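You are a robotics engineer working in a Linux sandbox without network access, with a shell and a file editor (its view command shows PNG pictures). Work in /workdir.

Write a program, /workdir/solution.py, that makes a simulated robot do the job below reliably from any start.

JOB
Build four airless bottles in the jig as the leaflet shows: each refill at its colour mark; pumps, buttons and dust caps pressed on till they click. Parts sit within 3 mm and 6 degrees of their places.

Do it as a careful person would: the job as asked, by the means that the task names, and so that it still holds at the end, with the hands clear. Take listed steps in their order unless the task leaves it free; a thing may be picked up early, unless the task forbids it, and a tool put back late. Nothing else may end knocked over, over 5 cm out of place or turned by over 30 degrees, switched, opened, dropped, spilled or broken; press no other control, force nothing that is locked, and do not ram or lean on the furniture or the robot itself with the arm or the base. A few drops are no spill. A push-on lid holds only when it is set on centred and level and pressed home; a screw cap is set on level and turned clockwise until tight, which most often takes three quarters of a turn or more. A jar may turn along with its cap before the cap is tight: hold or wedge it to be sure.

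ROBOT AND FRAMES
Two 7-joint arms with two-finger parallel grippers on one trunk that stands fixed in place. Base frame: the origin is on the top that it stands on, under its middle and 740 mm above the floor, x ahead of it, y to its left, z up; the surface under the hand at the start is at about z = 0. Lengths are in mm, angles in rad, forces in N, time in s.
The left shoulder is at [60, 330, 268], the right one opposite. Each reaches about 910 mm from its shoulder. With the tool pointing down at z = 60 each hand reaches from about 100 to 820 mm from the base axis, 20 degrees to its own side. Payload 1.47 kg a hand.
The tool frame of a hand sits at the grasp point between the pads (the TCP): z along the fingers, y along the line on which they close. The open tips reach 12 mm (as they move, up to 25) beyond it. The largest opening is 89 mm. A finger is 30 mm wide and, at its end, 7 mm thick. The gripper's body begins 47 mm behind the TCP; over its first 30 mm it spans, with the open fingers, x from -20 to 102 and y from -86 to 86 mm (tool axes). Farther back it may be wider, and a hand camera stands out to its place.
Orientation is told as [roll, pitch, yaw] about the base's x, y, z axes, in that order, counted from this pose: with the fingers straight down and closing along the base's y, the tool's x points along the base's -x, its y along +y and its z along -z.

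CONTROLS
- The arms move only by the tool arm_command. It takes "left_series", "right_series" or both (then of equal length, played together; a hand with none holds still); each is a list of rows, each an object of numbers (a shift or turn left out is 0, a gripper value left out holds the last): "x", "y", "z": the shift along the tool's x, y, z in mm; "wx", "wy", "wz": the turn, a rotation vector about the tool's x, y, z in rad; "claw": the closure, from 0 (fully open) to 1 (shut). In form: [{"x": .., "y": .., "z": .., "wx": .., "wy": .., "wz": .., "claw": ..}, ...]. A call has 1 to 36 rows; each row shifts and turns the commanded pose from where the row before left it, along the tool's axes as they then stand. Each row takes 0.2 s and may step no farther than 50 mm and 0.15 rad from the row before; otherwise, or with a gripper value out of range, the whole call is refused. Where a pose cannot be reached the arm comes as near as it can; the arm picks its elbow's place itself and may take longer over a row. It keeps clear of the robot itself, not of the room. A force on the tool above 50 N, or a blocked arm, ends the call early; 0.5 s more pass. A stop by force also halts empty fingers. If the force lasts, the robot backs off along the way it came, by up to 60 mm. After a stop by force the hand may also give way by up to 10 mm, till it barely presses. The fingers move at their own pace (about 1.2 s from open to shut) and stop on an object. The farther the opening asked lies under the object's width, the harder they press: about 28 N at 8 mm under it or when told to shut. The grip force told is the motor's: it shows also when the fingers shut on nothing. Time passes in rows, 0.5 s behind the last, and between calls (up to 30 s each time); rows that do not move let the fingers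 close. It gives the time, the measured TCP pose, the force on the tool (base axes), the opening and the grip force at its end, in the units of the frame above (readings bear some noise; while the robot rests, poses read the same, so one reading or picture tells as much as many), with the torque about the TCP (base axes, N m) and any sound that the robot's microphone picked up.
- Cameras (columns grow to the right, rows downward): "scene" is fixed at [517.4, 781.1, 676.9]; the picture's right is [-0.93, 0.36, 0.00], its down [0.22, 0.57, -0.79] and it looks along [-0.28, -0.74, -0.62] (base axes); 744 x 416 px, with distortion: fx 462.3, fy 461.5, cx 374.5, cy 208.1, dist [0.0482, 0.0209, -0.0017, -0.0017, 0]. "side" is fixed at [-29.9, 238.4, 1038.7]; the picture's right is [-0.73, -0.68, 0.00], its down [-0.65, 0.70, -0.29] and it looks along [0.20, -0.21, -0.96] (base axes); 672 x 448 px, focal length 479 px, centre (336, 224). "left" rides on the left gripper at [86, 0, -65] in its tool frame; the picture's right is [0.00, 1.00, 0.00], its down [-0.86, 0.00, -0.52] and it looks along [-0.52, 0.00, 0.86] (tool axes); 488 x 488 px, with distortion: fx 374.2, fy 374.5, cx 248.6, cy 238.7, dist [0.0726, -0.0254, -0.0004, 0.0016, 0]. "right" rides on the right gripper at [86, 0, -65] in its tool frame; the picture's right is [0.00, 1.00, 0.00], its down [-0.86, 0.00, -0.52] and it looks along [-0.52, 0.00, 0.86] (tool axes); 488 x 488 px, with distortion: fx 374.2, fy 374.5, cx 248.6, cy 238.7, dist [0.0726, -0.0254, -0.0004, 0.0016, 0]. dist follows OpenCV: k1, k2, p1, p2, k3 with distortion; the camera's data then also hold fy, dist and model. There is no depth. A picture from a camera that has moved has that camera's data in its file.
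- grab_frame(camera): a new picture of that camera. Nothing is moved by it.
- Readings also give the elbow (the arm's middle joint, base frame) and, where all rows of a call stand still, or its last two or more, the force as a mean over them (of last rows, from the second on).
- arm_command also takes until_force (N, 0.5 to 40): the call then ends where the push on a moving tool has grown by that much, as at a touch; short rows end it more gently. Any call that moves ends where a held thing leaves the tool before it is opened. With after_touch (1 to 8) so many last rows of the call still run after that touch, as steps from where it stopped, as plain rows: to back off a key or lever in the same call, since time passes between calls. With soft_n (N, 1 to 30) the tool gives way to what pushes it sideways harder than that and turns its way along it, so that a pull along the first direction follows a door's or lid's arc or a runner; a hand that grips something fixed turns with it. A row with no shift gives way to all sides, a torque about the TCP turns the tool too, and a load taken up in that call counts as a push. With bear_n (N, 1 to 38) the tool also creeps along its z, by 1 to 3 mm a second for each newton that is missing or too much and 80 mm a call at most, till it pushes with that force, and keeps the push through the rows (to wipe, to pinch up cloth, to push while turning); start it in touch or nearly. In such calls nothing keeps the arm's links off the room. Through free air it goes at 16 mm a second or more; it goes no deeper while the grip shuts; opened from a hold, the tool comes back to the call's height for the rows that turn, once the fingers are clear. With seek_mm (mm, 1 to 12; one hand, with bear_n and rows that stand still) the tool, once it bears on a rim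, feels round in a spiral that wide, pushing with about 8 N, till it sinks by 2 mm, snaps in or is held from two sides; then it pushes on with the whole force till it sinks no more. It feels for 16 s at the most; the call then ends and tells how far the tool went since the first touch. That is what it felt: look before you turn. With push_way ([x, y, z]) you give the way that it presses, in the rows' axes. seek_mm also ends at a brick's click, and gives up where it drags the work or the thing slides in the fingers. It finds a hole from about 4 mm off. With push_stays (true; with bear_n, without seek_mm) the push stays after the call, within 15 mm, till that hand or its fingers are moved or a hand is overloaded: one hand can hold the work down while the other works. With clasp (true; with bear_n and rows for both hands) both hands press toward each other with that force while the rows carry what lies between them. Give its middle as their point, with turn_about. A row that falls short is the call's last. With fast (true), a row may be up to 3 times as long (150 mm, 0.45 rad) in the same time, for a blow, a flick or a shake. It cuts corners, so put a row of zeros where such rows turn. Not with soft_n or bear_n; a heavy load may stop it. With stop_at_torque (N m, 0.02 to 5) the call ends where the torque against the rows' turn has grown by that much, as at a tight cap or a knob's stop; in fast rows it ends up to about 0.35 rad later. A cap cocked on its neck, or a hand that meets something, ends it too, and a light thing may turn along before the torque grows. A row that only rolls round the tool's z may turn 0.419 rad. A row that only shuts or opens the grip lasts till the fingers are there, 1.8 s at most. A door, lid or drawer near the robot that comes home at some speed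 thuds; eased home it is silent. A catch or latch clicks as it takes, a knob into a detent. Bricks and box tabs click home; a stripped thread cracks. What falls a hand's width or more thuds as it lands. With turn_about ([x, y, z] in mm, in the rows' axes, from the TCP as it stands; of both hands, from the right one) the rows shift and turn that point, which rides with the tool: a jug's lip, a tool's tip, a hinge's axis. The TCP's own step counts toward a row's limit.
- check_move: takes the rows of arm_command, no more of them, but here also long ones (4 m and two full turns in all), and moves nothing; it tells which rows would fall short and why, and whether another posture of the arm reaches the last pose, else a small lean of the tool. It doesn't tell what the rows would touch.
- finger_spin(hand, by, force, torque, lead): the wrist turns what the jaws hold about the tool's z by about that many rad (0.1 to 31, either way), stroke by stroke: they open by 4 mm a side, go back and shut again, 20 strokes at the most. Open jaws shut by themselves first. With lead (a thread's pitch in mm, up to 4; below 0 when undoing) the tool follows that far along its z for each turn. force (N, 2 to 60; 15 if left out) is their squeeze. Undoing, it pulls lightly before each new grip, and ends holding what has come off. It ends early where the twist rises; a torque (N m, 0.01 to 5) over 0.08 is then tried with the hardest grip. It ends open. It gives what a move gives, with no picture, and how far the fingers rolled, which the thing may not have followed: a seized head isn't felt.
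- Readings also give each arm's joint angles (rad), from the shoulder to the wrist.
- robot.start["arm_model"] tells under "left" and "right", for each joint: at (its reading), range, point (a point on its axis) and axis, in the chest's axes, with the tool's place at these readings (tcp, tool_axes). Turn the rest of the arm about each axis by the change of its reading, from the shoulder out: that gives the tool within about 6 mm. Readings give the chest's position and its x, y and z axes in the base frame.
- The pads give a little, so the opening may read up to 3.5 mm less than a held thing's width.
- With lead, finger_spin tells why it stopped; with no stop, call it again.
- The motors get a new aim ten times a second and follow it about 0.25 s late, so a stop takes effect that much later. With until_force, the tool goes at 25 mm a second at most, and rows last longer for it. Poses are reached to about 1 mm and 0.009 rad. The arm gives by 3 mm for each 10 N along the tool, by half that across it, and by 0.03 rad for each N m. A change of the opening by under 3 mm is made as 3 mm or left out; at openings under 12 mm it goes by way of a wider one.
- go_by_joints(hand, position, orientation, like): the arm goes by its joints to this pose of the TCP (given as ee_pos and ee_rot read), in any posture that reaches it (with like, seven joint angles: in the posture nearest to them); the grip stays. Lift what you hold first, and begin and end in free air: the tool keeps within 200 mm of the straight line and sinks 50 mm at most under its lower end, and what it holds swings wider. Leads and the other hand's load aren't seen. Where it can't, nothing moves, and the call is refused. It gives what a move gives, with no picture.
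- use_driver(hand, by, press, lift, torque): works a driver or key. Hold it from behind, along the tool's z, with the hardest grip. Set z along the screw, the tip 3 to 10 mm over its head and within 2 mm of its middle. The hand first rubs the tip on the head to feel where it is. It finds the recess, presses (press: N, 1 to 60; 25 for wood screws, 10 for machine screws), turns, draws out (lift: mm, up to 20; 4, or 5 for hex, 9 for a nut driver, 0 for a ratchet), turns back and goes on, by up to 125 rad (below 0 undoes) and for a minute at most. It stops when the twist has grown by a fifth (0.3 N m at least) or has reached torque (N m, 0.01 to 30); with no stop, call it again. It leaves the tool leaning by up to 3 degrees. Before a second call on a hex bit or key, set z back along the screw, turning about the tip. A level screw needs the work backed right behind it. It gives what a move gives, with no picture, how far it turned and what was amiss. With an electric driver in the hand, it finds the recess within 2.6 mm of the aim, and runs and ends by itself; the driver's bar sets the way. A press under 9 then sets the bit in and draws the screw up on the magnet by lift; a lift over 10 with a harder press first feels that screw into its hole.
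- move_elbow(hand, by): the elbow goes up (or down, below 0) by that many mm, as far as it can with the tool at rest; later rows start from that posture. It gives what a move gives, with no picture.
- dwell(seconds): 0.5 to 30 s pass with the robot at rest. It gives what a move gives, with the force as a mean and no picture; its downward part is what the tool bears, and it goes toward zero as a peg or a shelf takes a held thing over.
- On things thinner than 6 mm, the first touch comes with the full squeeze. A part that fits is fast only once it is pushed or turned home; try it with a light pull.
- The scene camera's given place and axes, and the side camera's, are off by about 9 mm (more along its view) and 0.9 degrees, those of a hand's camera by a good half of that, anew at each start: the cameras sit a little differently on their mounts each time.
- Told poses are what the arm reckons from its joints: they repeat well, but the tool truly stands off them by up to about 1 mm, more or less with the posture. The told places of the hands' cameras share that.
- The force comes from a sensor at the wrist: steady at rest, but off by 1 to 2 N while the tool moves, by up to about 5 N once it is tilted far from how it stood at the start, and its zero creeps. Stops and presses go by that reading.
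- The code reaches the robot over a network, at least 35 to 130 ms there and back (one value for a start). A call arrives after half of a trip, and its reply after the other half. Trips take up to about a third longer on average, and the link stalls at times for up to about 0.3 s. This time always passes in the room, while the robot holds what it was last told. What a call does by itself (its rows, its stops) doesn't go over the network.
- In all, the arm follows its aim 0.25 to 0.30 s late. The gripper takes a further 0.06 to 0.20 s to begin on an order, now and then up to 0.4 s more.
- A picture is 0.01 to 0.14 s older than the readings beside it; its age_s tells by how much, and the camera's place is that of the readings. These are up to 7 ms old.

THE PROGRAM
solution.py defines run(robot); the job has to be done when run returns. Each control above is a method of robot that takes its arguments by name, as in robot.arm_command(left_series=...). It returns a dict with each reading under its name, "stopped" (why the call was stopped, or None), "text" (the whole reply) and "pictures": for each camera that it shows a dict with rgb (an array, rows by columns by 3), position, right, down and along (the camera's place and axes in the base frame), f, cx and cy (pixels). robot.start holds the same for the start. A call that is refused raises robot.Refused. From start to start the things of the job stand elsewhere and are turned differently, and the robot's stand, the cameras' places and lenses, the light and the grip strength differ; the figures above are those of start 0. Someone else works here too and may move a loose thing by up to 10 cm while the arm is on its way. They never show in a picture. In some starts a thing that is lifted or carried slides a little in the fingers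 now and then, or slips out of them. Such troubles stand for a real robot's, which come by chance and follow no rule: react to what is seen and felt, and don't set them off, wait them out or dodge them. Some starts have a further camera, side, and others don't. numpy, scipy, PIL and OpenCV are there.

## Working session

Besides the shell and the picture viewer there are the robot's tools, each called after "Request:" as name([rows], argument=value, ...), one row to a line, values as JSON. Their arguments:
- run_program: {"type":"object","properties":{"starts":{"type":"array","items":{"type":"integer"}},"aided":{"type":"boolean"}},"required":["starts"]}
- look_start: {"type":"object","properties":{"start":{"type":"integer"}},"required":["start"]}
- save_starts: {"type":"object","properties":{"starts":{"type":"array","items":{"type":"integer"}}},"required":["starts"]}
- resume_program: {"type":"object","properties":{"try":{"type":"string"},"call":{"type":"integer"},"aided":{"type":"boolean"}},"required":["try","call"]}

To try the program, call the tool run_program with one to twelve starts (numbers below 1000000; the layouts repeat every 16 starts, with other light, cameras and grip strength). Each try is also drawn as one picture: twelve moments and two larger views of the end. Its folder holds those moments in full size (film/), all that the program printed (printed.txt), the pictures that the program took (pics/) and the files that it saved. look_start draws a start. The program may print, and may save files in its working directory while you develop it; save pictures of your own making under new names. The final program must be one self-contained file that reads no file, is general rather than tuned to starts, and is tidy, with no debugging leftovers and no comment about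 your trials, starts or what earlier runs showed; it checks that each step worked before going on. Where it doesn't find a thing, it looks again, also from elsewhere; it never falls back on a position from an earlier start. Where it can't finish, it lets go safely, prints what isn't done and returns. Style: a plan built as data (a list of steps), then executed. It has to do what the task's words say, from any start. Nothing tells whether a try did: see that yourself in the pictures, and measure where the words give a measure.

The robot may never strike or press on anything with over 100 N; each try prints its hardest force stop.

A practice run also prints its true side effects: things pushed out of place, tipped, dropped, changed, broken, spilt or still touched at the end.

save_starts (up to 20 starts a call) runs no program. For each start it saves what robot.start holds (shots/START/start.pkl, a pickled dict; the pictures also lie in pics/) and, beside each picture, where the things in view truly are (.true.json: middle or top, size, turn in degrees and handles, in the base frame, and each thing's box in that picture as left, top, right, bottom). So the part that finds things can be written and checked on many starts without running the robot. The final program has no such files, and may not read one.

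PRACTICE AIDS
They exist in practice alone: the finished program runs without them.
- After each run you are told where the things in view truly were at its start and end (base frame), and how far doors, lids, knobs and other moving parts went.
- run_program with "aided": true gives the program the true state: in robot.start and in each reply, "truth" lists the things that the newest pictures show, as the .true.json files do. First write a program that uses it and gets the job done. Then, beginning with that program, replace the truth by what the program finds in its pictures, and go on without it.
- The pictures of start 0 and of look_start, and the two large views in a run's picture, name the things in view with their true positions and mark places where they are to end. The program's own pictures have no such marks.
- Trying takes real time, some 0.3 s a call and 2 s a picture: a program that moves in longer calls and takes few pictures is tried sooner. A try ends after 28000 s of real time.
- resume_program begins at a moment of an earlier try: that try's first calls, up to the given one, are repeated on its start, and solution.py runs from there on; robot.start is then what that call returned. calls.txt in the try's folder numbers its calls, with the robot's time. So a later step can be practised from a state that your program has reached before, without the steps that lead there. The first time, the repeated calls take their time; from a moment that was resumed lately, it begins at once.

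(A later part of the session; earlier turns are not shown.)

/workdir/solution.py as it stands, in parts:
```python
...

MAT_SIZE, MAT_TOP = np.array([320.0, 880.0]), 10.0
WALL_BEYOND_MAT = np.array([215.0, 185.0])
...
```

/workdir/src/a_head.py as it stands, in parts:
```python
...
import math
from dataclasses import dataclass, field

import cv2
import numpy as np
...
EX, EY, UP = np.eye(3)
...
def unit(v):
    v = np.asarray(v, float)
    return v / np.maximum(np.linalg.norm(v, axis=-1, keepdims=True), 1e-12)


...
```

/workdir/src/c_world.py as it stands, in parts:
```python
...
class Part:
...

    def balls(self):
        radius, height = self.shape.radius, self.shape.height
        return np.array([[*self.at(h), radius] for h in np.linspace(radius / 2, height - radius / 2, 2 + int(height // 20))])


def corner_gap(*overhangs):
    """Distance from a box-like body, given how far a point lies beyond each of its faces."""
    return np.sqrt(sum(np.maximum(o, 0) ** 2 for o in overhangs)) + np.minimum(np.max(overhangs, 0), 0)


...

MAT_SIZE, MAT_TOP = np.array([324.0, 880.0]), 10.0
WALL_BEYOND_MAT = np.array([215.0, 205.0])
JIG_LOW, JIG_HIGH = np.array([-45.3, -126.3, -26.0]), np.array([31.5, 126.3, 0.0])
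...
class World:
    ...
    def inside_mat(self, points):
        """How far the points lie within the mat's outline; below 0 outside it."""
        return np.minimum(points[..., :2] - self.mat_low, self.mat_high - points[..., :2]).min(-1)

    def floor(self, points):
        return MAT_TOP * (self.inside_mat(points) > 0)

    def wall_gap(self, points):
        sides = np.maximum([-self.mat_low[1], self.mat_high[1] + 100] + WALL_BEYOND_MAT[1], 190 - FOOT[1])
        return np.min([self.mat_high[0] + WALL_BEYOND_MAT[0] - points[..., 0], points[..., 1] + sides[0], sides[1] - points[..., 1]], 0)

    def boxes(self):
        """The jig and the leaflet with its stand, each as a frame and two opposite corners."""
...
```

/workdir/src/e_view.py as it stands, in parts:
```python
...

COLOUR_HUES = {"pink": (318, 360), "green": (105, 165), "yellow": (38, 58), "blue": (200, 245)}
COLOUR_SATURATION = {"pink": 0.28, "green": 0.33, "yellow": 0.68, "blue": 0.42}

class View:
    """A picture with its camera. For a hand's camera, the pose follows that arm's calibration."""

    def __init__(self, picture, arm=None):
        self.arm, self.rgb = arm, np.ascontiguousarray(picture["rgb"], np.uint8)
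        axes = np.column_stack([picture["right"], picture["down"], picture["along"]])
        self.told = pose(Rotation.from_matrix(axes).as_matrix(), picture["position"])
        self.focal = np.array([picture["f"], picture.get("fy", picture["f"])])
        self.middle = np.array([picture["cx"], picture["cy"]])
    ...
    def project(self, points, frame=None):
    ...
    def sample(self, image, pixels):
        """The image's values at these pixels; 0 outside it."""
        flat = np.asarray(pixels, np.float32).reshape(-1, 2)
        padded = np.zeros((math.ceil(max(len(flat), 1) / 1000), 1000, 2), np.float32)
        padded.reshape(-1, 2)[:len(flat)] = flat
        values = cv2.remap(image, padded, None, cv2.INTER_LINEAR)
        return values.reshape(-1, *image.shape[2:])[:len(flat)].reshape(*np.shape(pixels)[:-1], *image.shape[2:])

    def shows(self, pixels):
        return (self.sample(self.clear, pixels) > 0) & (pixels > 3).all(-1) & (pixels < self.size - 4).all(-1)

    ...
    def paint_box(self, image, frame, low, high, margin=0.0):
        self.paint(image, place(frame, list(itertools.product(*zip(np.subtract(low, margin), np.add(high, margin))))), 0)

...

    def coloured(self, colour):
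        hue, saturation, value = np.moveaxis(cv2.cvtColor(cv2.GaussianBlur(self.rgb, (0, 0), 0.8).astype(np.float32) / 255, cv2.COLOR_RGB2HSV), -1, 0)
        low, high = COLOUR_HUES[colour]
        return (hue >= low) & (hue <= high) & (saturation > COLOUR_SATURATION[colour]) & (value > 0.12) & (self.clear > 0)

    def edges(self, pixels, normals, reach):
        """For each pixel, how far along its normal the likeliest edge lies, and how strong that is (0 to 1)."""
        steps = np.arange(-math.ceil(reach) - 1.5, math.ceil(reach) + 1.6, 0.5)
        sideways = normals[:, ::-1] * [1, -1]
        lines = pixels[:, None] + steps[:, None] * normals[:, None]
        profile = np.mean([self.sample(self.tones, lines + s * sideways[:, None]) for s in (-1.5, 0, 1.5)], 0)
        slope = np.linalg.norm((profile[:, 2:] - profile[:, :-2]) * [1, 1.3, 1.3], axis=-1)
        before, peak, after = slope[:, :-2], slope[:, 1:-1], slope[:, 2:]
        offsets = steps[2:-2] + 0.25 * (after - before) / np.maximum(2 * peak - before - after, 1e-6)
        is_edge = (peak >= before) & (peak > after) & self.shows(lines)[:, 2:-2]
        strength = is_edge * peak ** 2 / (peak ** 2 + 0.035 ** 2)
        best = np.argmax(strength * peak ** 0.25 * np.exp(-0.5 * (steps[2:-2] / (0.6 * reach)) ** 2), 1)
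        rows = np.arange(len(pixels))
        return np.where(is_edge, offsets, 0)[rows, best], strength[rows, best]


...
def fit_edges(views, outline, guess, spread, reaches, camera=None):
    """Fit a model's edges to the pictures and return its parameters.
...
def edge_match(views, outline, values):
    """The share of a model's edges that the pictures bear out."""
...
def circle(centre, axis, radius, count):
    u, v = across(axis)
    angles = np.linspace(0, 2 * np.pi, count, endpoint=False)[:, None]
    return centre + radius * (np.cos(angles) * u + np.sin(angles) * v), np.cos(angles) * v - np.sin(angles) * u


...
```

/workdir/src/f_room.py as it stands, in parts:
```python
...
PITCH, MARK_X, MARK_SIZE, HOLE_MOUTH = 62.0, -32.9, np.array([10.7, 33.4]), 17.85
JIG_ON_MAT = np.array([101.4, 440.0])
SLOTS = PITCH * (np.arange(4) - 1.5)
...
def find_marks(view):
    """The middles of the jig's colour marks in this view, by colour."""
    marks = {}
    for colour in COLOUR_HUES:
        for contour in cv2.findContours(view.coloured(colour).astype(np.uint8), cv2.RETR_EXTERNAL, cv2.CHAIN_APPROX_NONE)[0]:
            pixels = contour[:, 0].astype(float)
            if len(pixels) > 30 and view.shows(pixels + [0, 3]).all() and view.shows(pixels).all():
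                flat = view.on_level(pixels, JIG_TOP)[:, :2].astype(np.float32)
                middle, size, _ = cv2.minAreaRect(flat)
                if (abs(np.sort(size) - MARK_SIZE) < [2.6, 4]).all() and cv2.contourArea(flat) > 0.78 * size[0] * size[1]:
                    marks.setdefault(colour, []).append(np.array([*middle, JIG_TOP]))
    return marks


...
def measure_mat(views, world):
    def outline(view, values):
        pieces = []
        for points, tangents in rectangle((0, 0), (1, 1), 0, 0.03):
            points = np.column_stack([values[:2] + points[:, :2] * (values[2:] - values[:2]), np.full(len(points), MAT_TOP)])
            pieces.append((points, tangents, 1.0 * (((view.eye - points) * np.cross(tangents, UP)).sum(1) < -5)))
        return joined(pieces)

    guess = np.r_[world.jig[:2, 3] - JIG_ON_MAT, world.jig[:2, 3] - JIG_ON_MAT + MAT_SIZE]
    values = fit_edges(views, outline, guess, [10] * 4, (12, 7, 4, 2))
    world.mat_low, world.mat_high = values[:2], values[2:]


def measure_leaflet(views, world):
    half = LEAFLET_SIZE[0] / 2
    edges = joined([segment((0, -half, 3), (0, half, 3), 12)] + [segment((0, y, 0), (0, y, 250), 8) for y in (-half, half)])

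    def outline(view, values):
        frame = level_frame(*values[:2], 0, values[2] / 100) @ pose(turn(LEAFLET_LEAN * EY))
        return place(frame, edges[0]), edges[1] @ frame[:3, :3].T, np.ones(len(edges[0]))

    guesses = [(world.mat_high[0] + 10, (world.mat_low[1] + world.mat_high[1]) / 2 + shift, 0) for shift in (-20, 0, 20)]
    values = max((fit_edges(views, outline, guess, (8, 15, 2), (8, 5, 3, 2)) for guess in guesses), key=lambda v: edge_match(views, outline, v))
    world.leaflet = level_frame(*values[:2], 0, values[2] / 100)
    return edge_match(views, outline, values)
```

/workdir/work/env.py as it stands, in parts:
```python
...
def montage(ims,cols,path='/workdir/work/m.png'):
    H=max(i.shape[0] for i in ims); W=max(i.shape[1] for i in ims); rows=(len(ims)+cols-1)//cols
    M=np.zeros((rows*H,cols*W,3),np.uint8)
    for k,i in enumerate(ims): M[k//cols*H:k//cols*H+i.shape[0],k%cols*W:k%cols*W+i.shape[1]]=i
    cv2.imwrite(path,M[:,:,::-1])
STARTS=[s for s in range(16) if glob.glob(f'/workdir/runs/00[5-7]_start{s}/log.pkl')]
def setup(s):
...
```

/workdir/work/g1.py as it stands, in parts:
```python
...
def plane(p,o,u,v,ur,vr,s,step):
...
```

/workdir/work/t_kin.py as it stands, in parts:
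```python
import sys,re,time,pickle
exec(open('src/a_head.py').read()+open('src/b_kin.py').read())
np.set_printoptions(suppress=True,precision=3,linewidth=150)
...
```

```bash
cd /workdir && python3 - <<'E'
s=open('src/e_view.py').read()
a=s.index('COLOUR_HUES = '); b=s.index('class View')
s=s[:a]+'''# The least tint of each colour, as the logarithms of green over red and of green over blue.
COLOURS = {"blue": (0.22, -0.23), "yellow": (-0.11, 0.7), "green": (0.27, 0.21), "pink": (-0.34, -0.11)}


'''+s[b:]
a=s.index('    def coloured'); b=s.index('    def edges')
s=s[:a]+'''    @cached_property
    def edge_field(self):
        """Edge strength with the doubled angle of its normal, spread a little, as two layers."""
        dx, dy = (cv2.Sobel(self.tones * np.float32([1, 1.3, 1.3]), cv2.CV_32F, *order) / 8 for order in ((1, 0), (0, 1)))
        power = (dx * dx + dy * dy).sum(-1)
        tensor = np.dstack([(dx * dx - dy * dy).sum(-1), 2 * (dx * dy).sum(-1)])
        strongest = cv2.dilate(power, np.ones((5, 5)))
        return cv2.GaussianBlur(tensor / (strongest + 0.03 ** 2)[..., None], (0, 0), 0.9)

'''+s[b:]
s=s.replace('''class View:''','''def is_coloured(tones, colour):
    least = np.array(COLOURS[colour])
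    along = tones[..., 1:] @ unit(least)
    return (along > np.linalg.norm(least)) & (along > 0.9 * np.linalg.norm(tones[..., 1:], axis=-1))


class View:''')
open('src/e_view.py','w').write(s)
s=open('src/a_head.py').read()
s=s.replace("from dataclasses import dataclass, field\n","from dataclasses import dataclass, field\nfrom functools import cached_property\n")
open('src/a_head.py','w').write(s)
s=open('src/f_room.py').read()
s=s.replace("COLOUR_HUES","COLOURS").replace("view.coloured(colour).astype(np.uint8)","view.clear * is_coloured(view.tones, colour)")
s=s.replace("values[:2] + points[:, :2] * (values[2:] - values[:2])","values + points[:, :2] * MAT_SIZE")
s=s.replace('''    guess = np.r_[world.jig[:2, 3] - JIG_ON_MAT, world.jig[:2, 3] - JIG_ON_MAT + MAT_SIZE]
    values = fit_edges(views, outline, guess, [10] * 4, (12, 7, 4, 2))
    world.mat_low, world.mat_high = values[:2], values[2:]
''','''    world.mat_low = fit_edges(views, outline, world.jig[:2, 3] - JIG_ON_MAT, (10, 10), (12, 7, 4, 2, 1.5))
    world.mat_high = world.mat_low + MAT_SIZE
''').replace("[101.4, 440.0]","[100.0, 440.0]").replace("    return edge_match(views, outline, values)\n","")
open('src/f_room.py','w').write(s)
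s=open('src/c_world.py').read()
s=s.replace("[324.0, 880.0]","[320.0, 880.0]").replace("[215.0, 205.0]","[218.0, 205.0]")
s=s.replace('''    def balls(self):
        radius''','''    def hides(self, points, eye):
        return hidden(self.shape, self.foot, self.axis, points, eye)

    def balls(self):
        radius''')
s=s.replace('''def corner_gap''','''def dot(a, b):
    return (a * b).sum(-1, keepdims=True)


def hidden(shape, foot, axis, points, eye):
    """Which of the points lie behind such a part, seen from the eye."""
    offset, way = points - foot, eye - points
    height, climb = dot(offset, axis), dot(way, axis) + 1e-9
    offset, way = offset - height * axis, way - climb * axis
    closest, out = -dot(offset, way) / (dot(way, way) + 1e-9), False
    for radius, low, high in shape.bands:
        ends = (low + 0.3 - height) / climb, (high - 0.3 - height) / climb
        first, last = np.maximum(np.minimum(*ends), 0), np.minimum(np.maximum(*ends), 1)
        passing = offset + np.minimum(np.maximum(closest, first), last) * way
        out = out | (last > first) & (dot(passing, passing) < (radius - 0.3) ** 2)
    return out[..., 0]


def corner_gap''',1)
open('src/c_world.py','w').write(s)
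E
cat > src/g_find.py <<'E'


# --------------------------------------------------------------------------------- finding the parts

CELL = 2.0


def outline_plan(shape, spacing):
    """Rows of radius, height and angle for points on the shape's rims; the angle is infinite on its two flanks."""
    rows = []
    for radius, low, high in shape.bands:
        count = max(1, round((high - low) / spacing))
        rows += [(radius, low + (i + 0.5) * (high - low) / count, side) for i in range(count) for side in (-np.inf, np.inf)]
        rows += [(radius, height, a) for height in (low, high) for a in np.linspace(0, 2 * np.pi, round(6 * radius / spacing), endpoint=False)]
    return np.array(rows).T


def part_edges(shape, foot, axis, eye, plan):
    """Points, tangents and weights of the edges that such a part shows; foot and axis may be arrays."""
    foot, axis = foot[..., None, :], axis[..., None, :]
    radius, height, angles = plan[:, :, None]
    toward = eye - foot - dot(eye - foot, axis) * axis
    distance, flank = np.sqrt(dot(toward, toward)), np.isinf(angles)
    angles = np.where(flank, np.sign(angles) * np.arccos(np.minimum(radius / distance, 1)), angles)
    outward = np.cos(angles) * toward / distance + np.sin(angles) * np.cross(axis, toward / distance)
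    points, tangents = foot + height * axis + radius * outward, np.where(flank, axis, np.cross(axis, outward))
    seen_length = np.linalg.norm(np.cross(tangents, unit(eye - points)), axis=-1)
    weights = np.where(hidden(shape, foot, axis, points, eye), 0.3 * shape.clear, 1.0) * seen_length
    return points, tangents, weights * ~(flank & (distance < radius))[..., 0]


def resting_height(shape, middles, axes, world):
    """How high the middles of such parts lie when they rest on the mat or the table."""
    u = unit(np.cross(axes, [0.6, 0.8, 0.01]))
    angles = np.linspace(0, 2 * np.pi, 16, endpoint=False)[:, None, None, None]
    ring = np.cos(angles) * u + np.sin(angles) * np.cross(axes, u)
    radius, low, high = shape.bands[0]
    hull = np.concatenate([share * radius * ring + (height - shape.height / 2) * axes for share, height in (
        (1, low), (1, high), (1, high / 2), (0.5, low), (0.5, shape.height))])
    return (world.floor(middles + hull) - hull[..., 2]).max(0)


class Sighting:
    """What stands out from the bare mat and table in a view, drawn on the table's plane."""

    def __init__(self, view, world, cells):
        self.view, self.corner = view, cells[0, 0]
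        bare = view.clear.copy()
        for box in world.boxes():
            view.paint_box(bare, *box, margin=3)
        pixels = view.project(cells)
        tones = view.sample(view.tones, pixels)
        known = (view.sample(bare, pixels) > 0) & view.shows(pixels) & (unit(view.eye - cells)[..., 2] > 0.5)
        top, foot = world.inside_mat(cells + (view.eye - cells) * MAT_TOP / view.eye[2]), world.inside_mat(cells)
        mat, table = known & (top > 3), known & (np.maximum(top, foot) < -4) & (world.wall_gap(cells) > 12)
        self.marked = np.zeros(known.shape, np.float32)
        window = np.ones((round(64 / CELL) | 1,) * 2)
        for region, paleness in ((mat, tones @ [1.5, -4, -2]), (table, tones @ [0, 4, -4])):
            plain = cv2.erode(np.where(region, cv2.GaussianBlur(paleness, (0, 0), 0.7), 1e3), window)
            plain = cv2.dilate(np.where(plain < 1e3, plain, -1e3), window)
            self.marked[region] = np.clip((paleness - plain - 0.4) / 0.3, 0, 1)[region]
        self.known = (mat | table).astype(np.float32)
        self.marked[np.any([is_coloured(tones, colour) for colour in COLOURS], 0)] = 1

    def cell_of(self, points):
        eye = self.view.eye
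        return ((eye + (points - eye) * eye[2] / np.maximum(eye[2] - points[..., 2:], 1) - self.corner) / CELL)[..., 1::-1]

    def at(self, points):
        """Whether something shows at these points, and whether that can be told."""
        return np.moveaxis(self.view.sample(np.dstack([self.marked * self.known, self.known]), self.cell_of(points)), -1, 0)

    def strike_out(self, part):
        rims = np.concatenate([circle(part.at(h), part.axis, r + 3, 16)[0] for r, low, high in part.shape.bands for h in (low - 2, high + 2)])
        cv2.fillConvexPoly(self.known, cv2.convexHull(np.round(self.cell_of(rims)).astype(np.int32)), 0)


def floor_cells(world, low=(-np.inf, -np.inf), high=(np.inf, np.inf)):
    low, high = np.maximum(np.maximum(world.mat_low - 190, (-20, -np.inf)), low), np.minimum(world.mat_high + 190, high)
    x, y = np.meshgrid(*(np.arange(a, b, CELL) for a, b in zip(low, high)), indexing="ij")
    return np.stack([x, y, 0 * x], -1)


def lumps(sightings, cells, world):
    """Patches of cells over which the views agree that something is there."""
    filled = 0
    for height in (10, 21):
        points = cells + (world.floor(cells) + height)[..., None] * UP
        marked, known = np.sum([sighting.at(points) for sighting in sightings], 0)
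        filled = np.maximum(filled, marked / (known + 0.45))
    labels, count = ndimage.label(ndimage.binary_opening(ndimage.binary_closing(filled > 0.66, np.ones((3, 3))), np.ones((4, 4))))
    return [cells[labels == i] for i in range(1, count + 1) if (labels == i).sum() * CELL ** 2 > 110]
E
rm work/cache*.pkl; python3 - <<'E'
exec(open('work/env.py').read())
ims=[]
for s in STARTS:
    W,arms,V=setup(s); t=time.time(); cells=floor_cells(W); S=[Sighting(v,W,cells) for v in V]; L=lumps(S,cells,W); 
    filled=0
    for height in (10, 21):
        points = cells + (W.floor(cells) + height)[..., None] * UP
        marked, known = np.sum([x.at(points) for x in S], 0); filled=np.maximum(filled,marked/(known+.45))
    im=np.dstack([filled*255]*3).astype(np.uint8); im[known<1.5,2]=150
    for l in L:
        ij=np.round((l-cells[0,0])/CELL).astype(int); im[ij[:,0],ij[:,1],1]=60
    print('   ',s,len(L),round(time.time()-t,1))
    ims.append(cv2.resize(im[::-1,::-1],None,fx=.8,fy=.8,interpolation=cv2.INTER_AREA))
montage(ims,3)
E
```

```text
0 leaflet None [229.94   0.25 -36.  ] [ 0.  0. -0.] [-100.69 -439.98] [219.31 440.02]
    0 22 2.2
1 leaflet None [229.69  -0.77 -36.  ] [ 0.  0. -0.] [-100.34 -440.11] [219.66 439.89]
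    1 21 2.5
2 leaflet None [230.28   0.21 -36.  ] [0. 0. 0.] [-101.26 -440.37] [218.74 439.63]
    2 21 2.5
3 leaflet None [230.21   0.32 -36.  ] [0. 0. 0.] [-101.05 -439.67] [218.95 440.33]
    3 20 2.5
4 leaflet None [230.06   0.11 -36.  ] [0. 0. 0.] [-100.53 -441.34] [219.47 438.66]
    4 20 2.5
5 leaflet None [230.33   0.02 -36.  ] [0. 0. 0.] [-101.   -439.51] [219.   440.49]
    5 19 2.3
6 leaflet None [229.95   0.19 -36.  ] [0. 0. 0.] [-100.31 -440.55] [219.69 439.45]
    6 20 2.5
7 leaflet None [229.84   0.23 -36.  ] [0. 0. 0.] [-100.66 -440.32] [219.34 439.68]
    7 20 2.5
8 leaflet None [230.02   0.06 -36.  ] [ 0.  0. -0.] [-101.09 -440.46] [218.91 439.54]
    8 20 2.3
9 leaflet None [230.25  -0.08 -36.  ] [0. 0. 0.] [-101.29 -440.53] [218.71 439.47]
    9 20 2.4
10 leaflet None [230.51   0.96 -36.  ] [ 0.  0. -0.] [-101.14 -439.65] [218.86 440.35]
    10 19 2.2
11 leaflet None [230.01   0.22 -36.  ] [ 0.  0. -0.] [-100.96 -439.76] [219.04 440.24]
    11 20 2.2
12 leaflet None [229.76  -0.07 -36.  ] [0. 0. 0.] [-100.76 -440.35] [219.24 439.65]
    12 22 2.2
13 leaflet None [230.17   0.38 -36.  ] [0. 0. 0.] [-101.29 -439.94] [218.71 440.06]
    13 20 2.1
15 leaflet None [230.16  -0.19 -36.  ] [0. 0. 0.] [-100.84 -439.95] [219.16 440.05]
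    15 20 2.2
```

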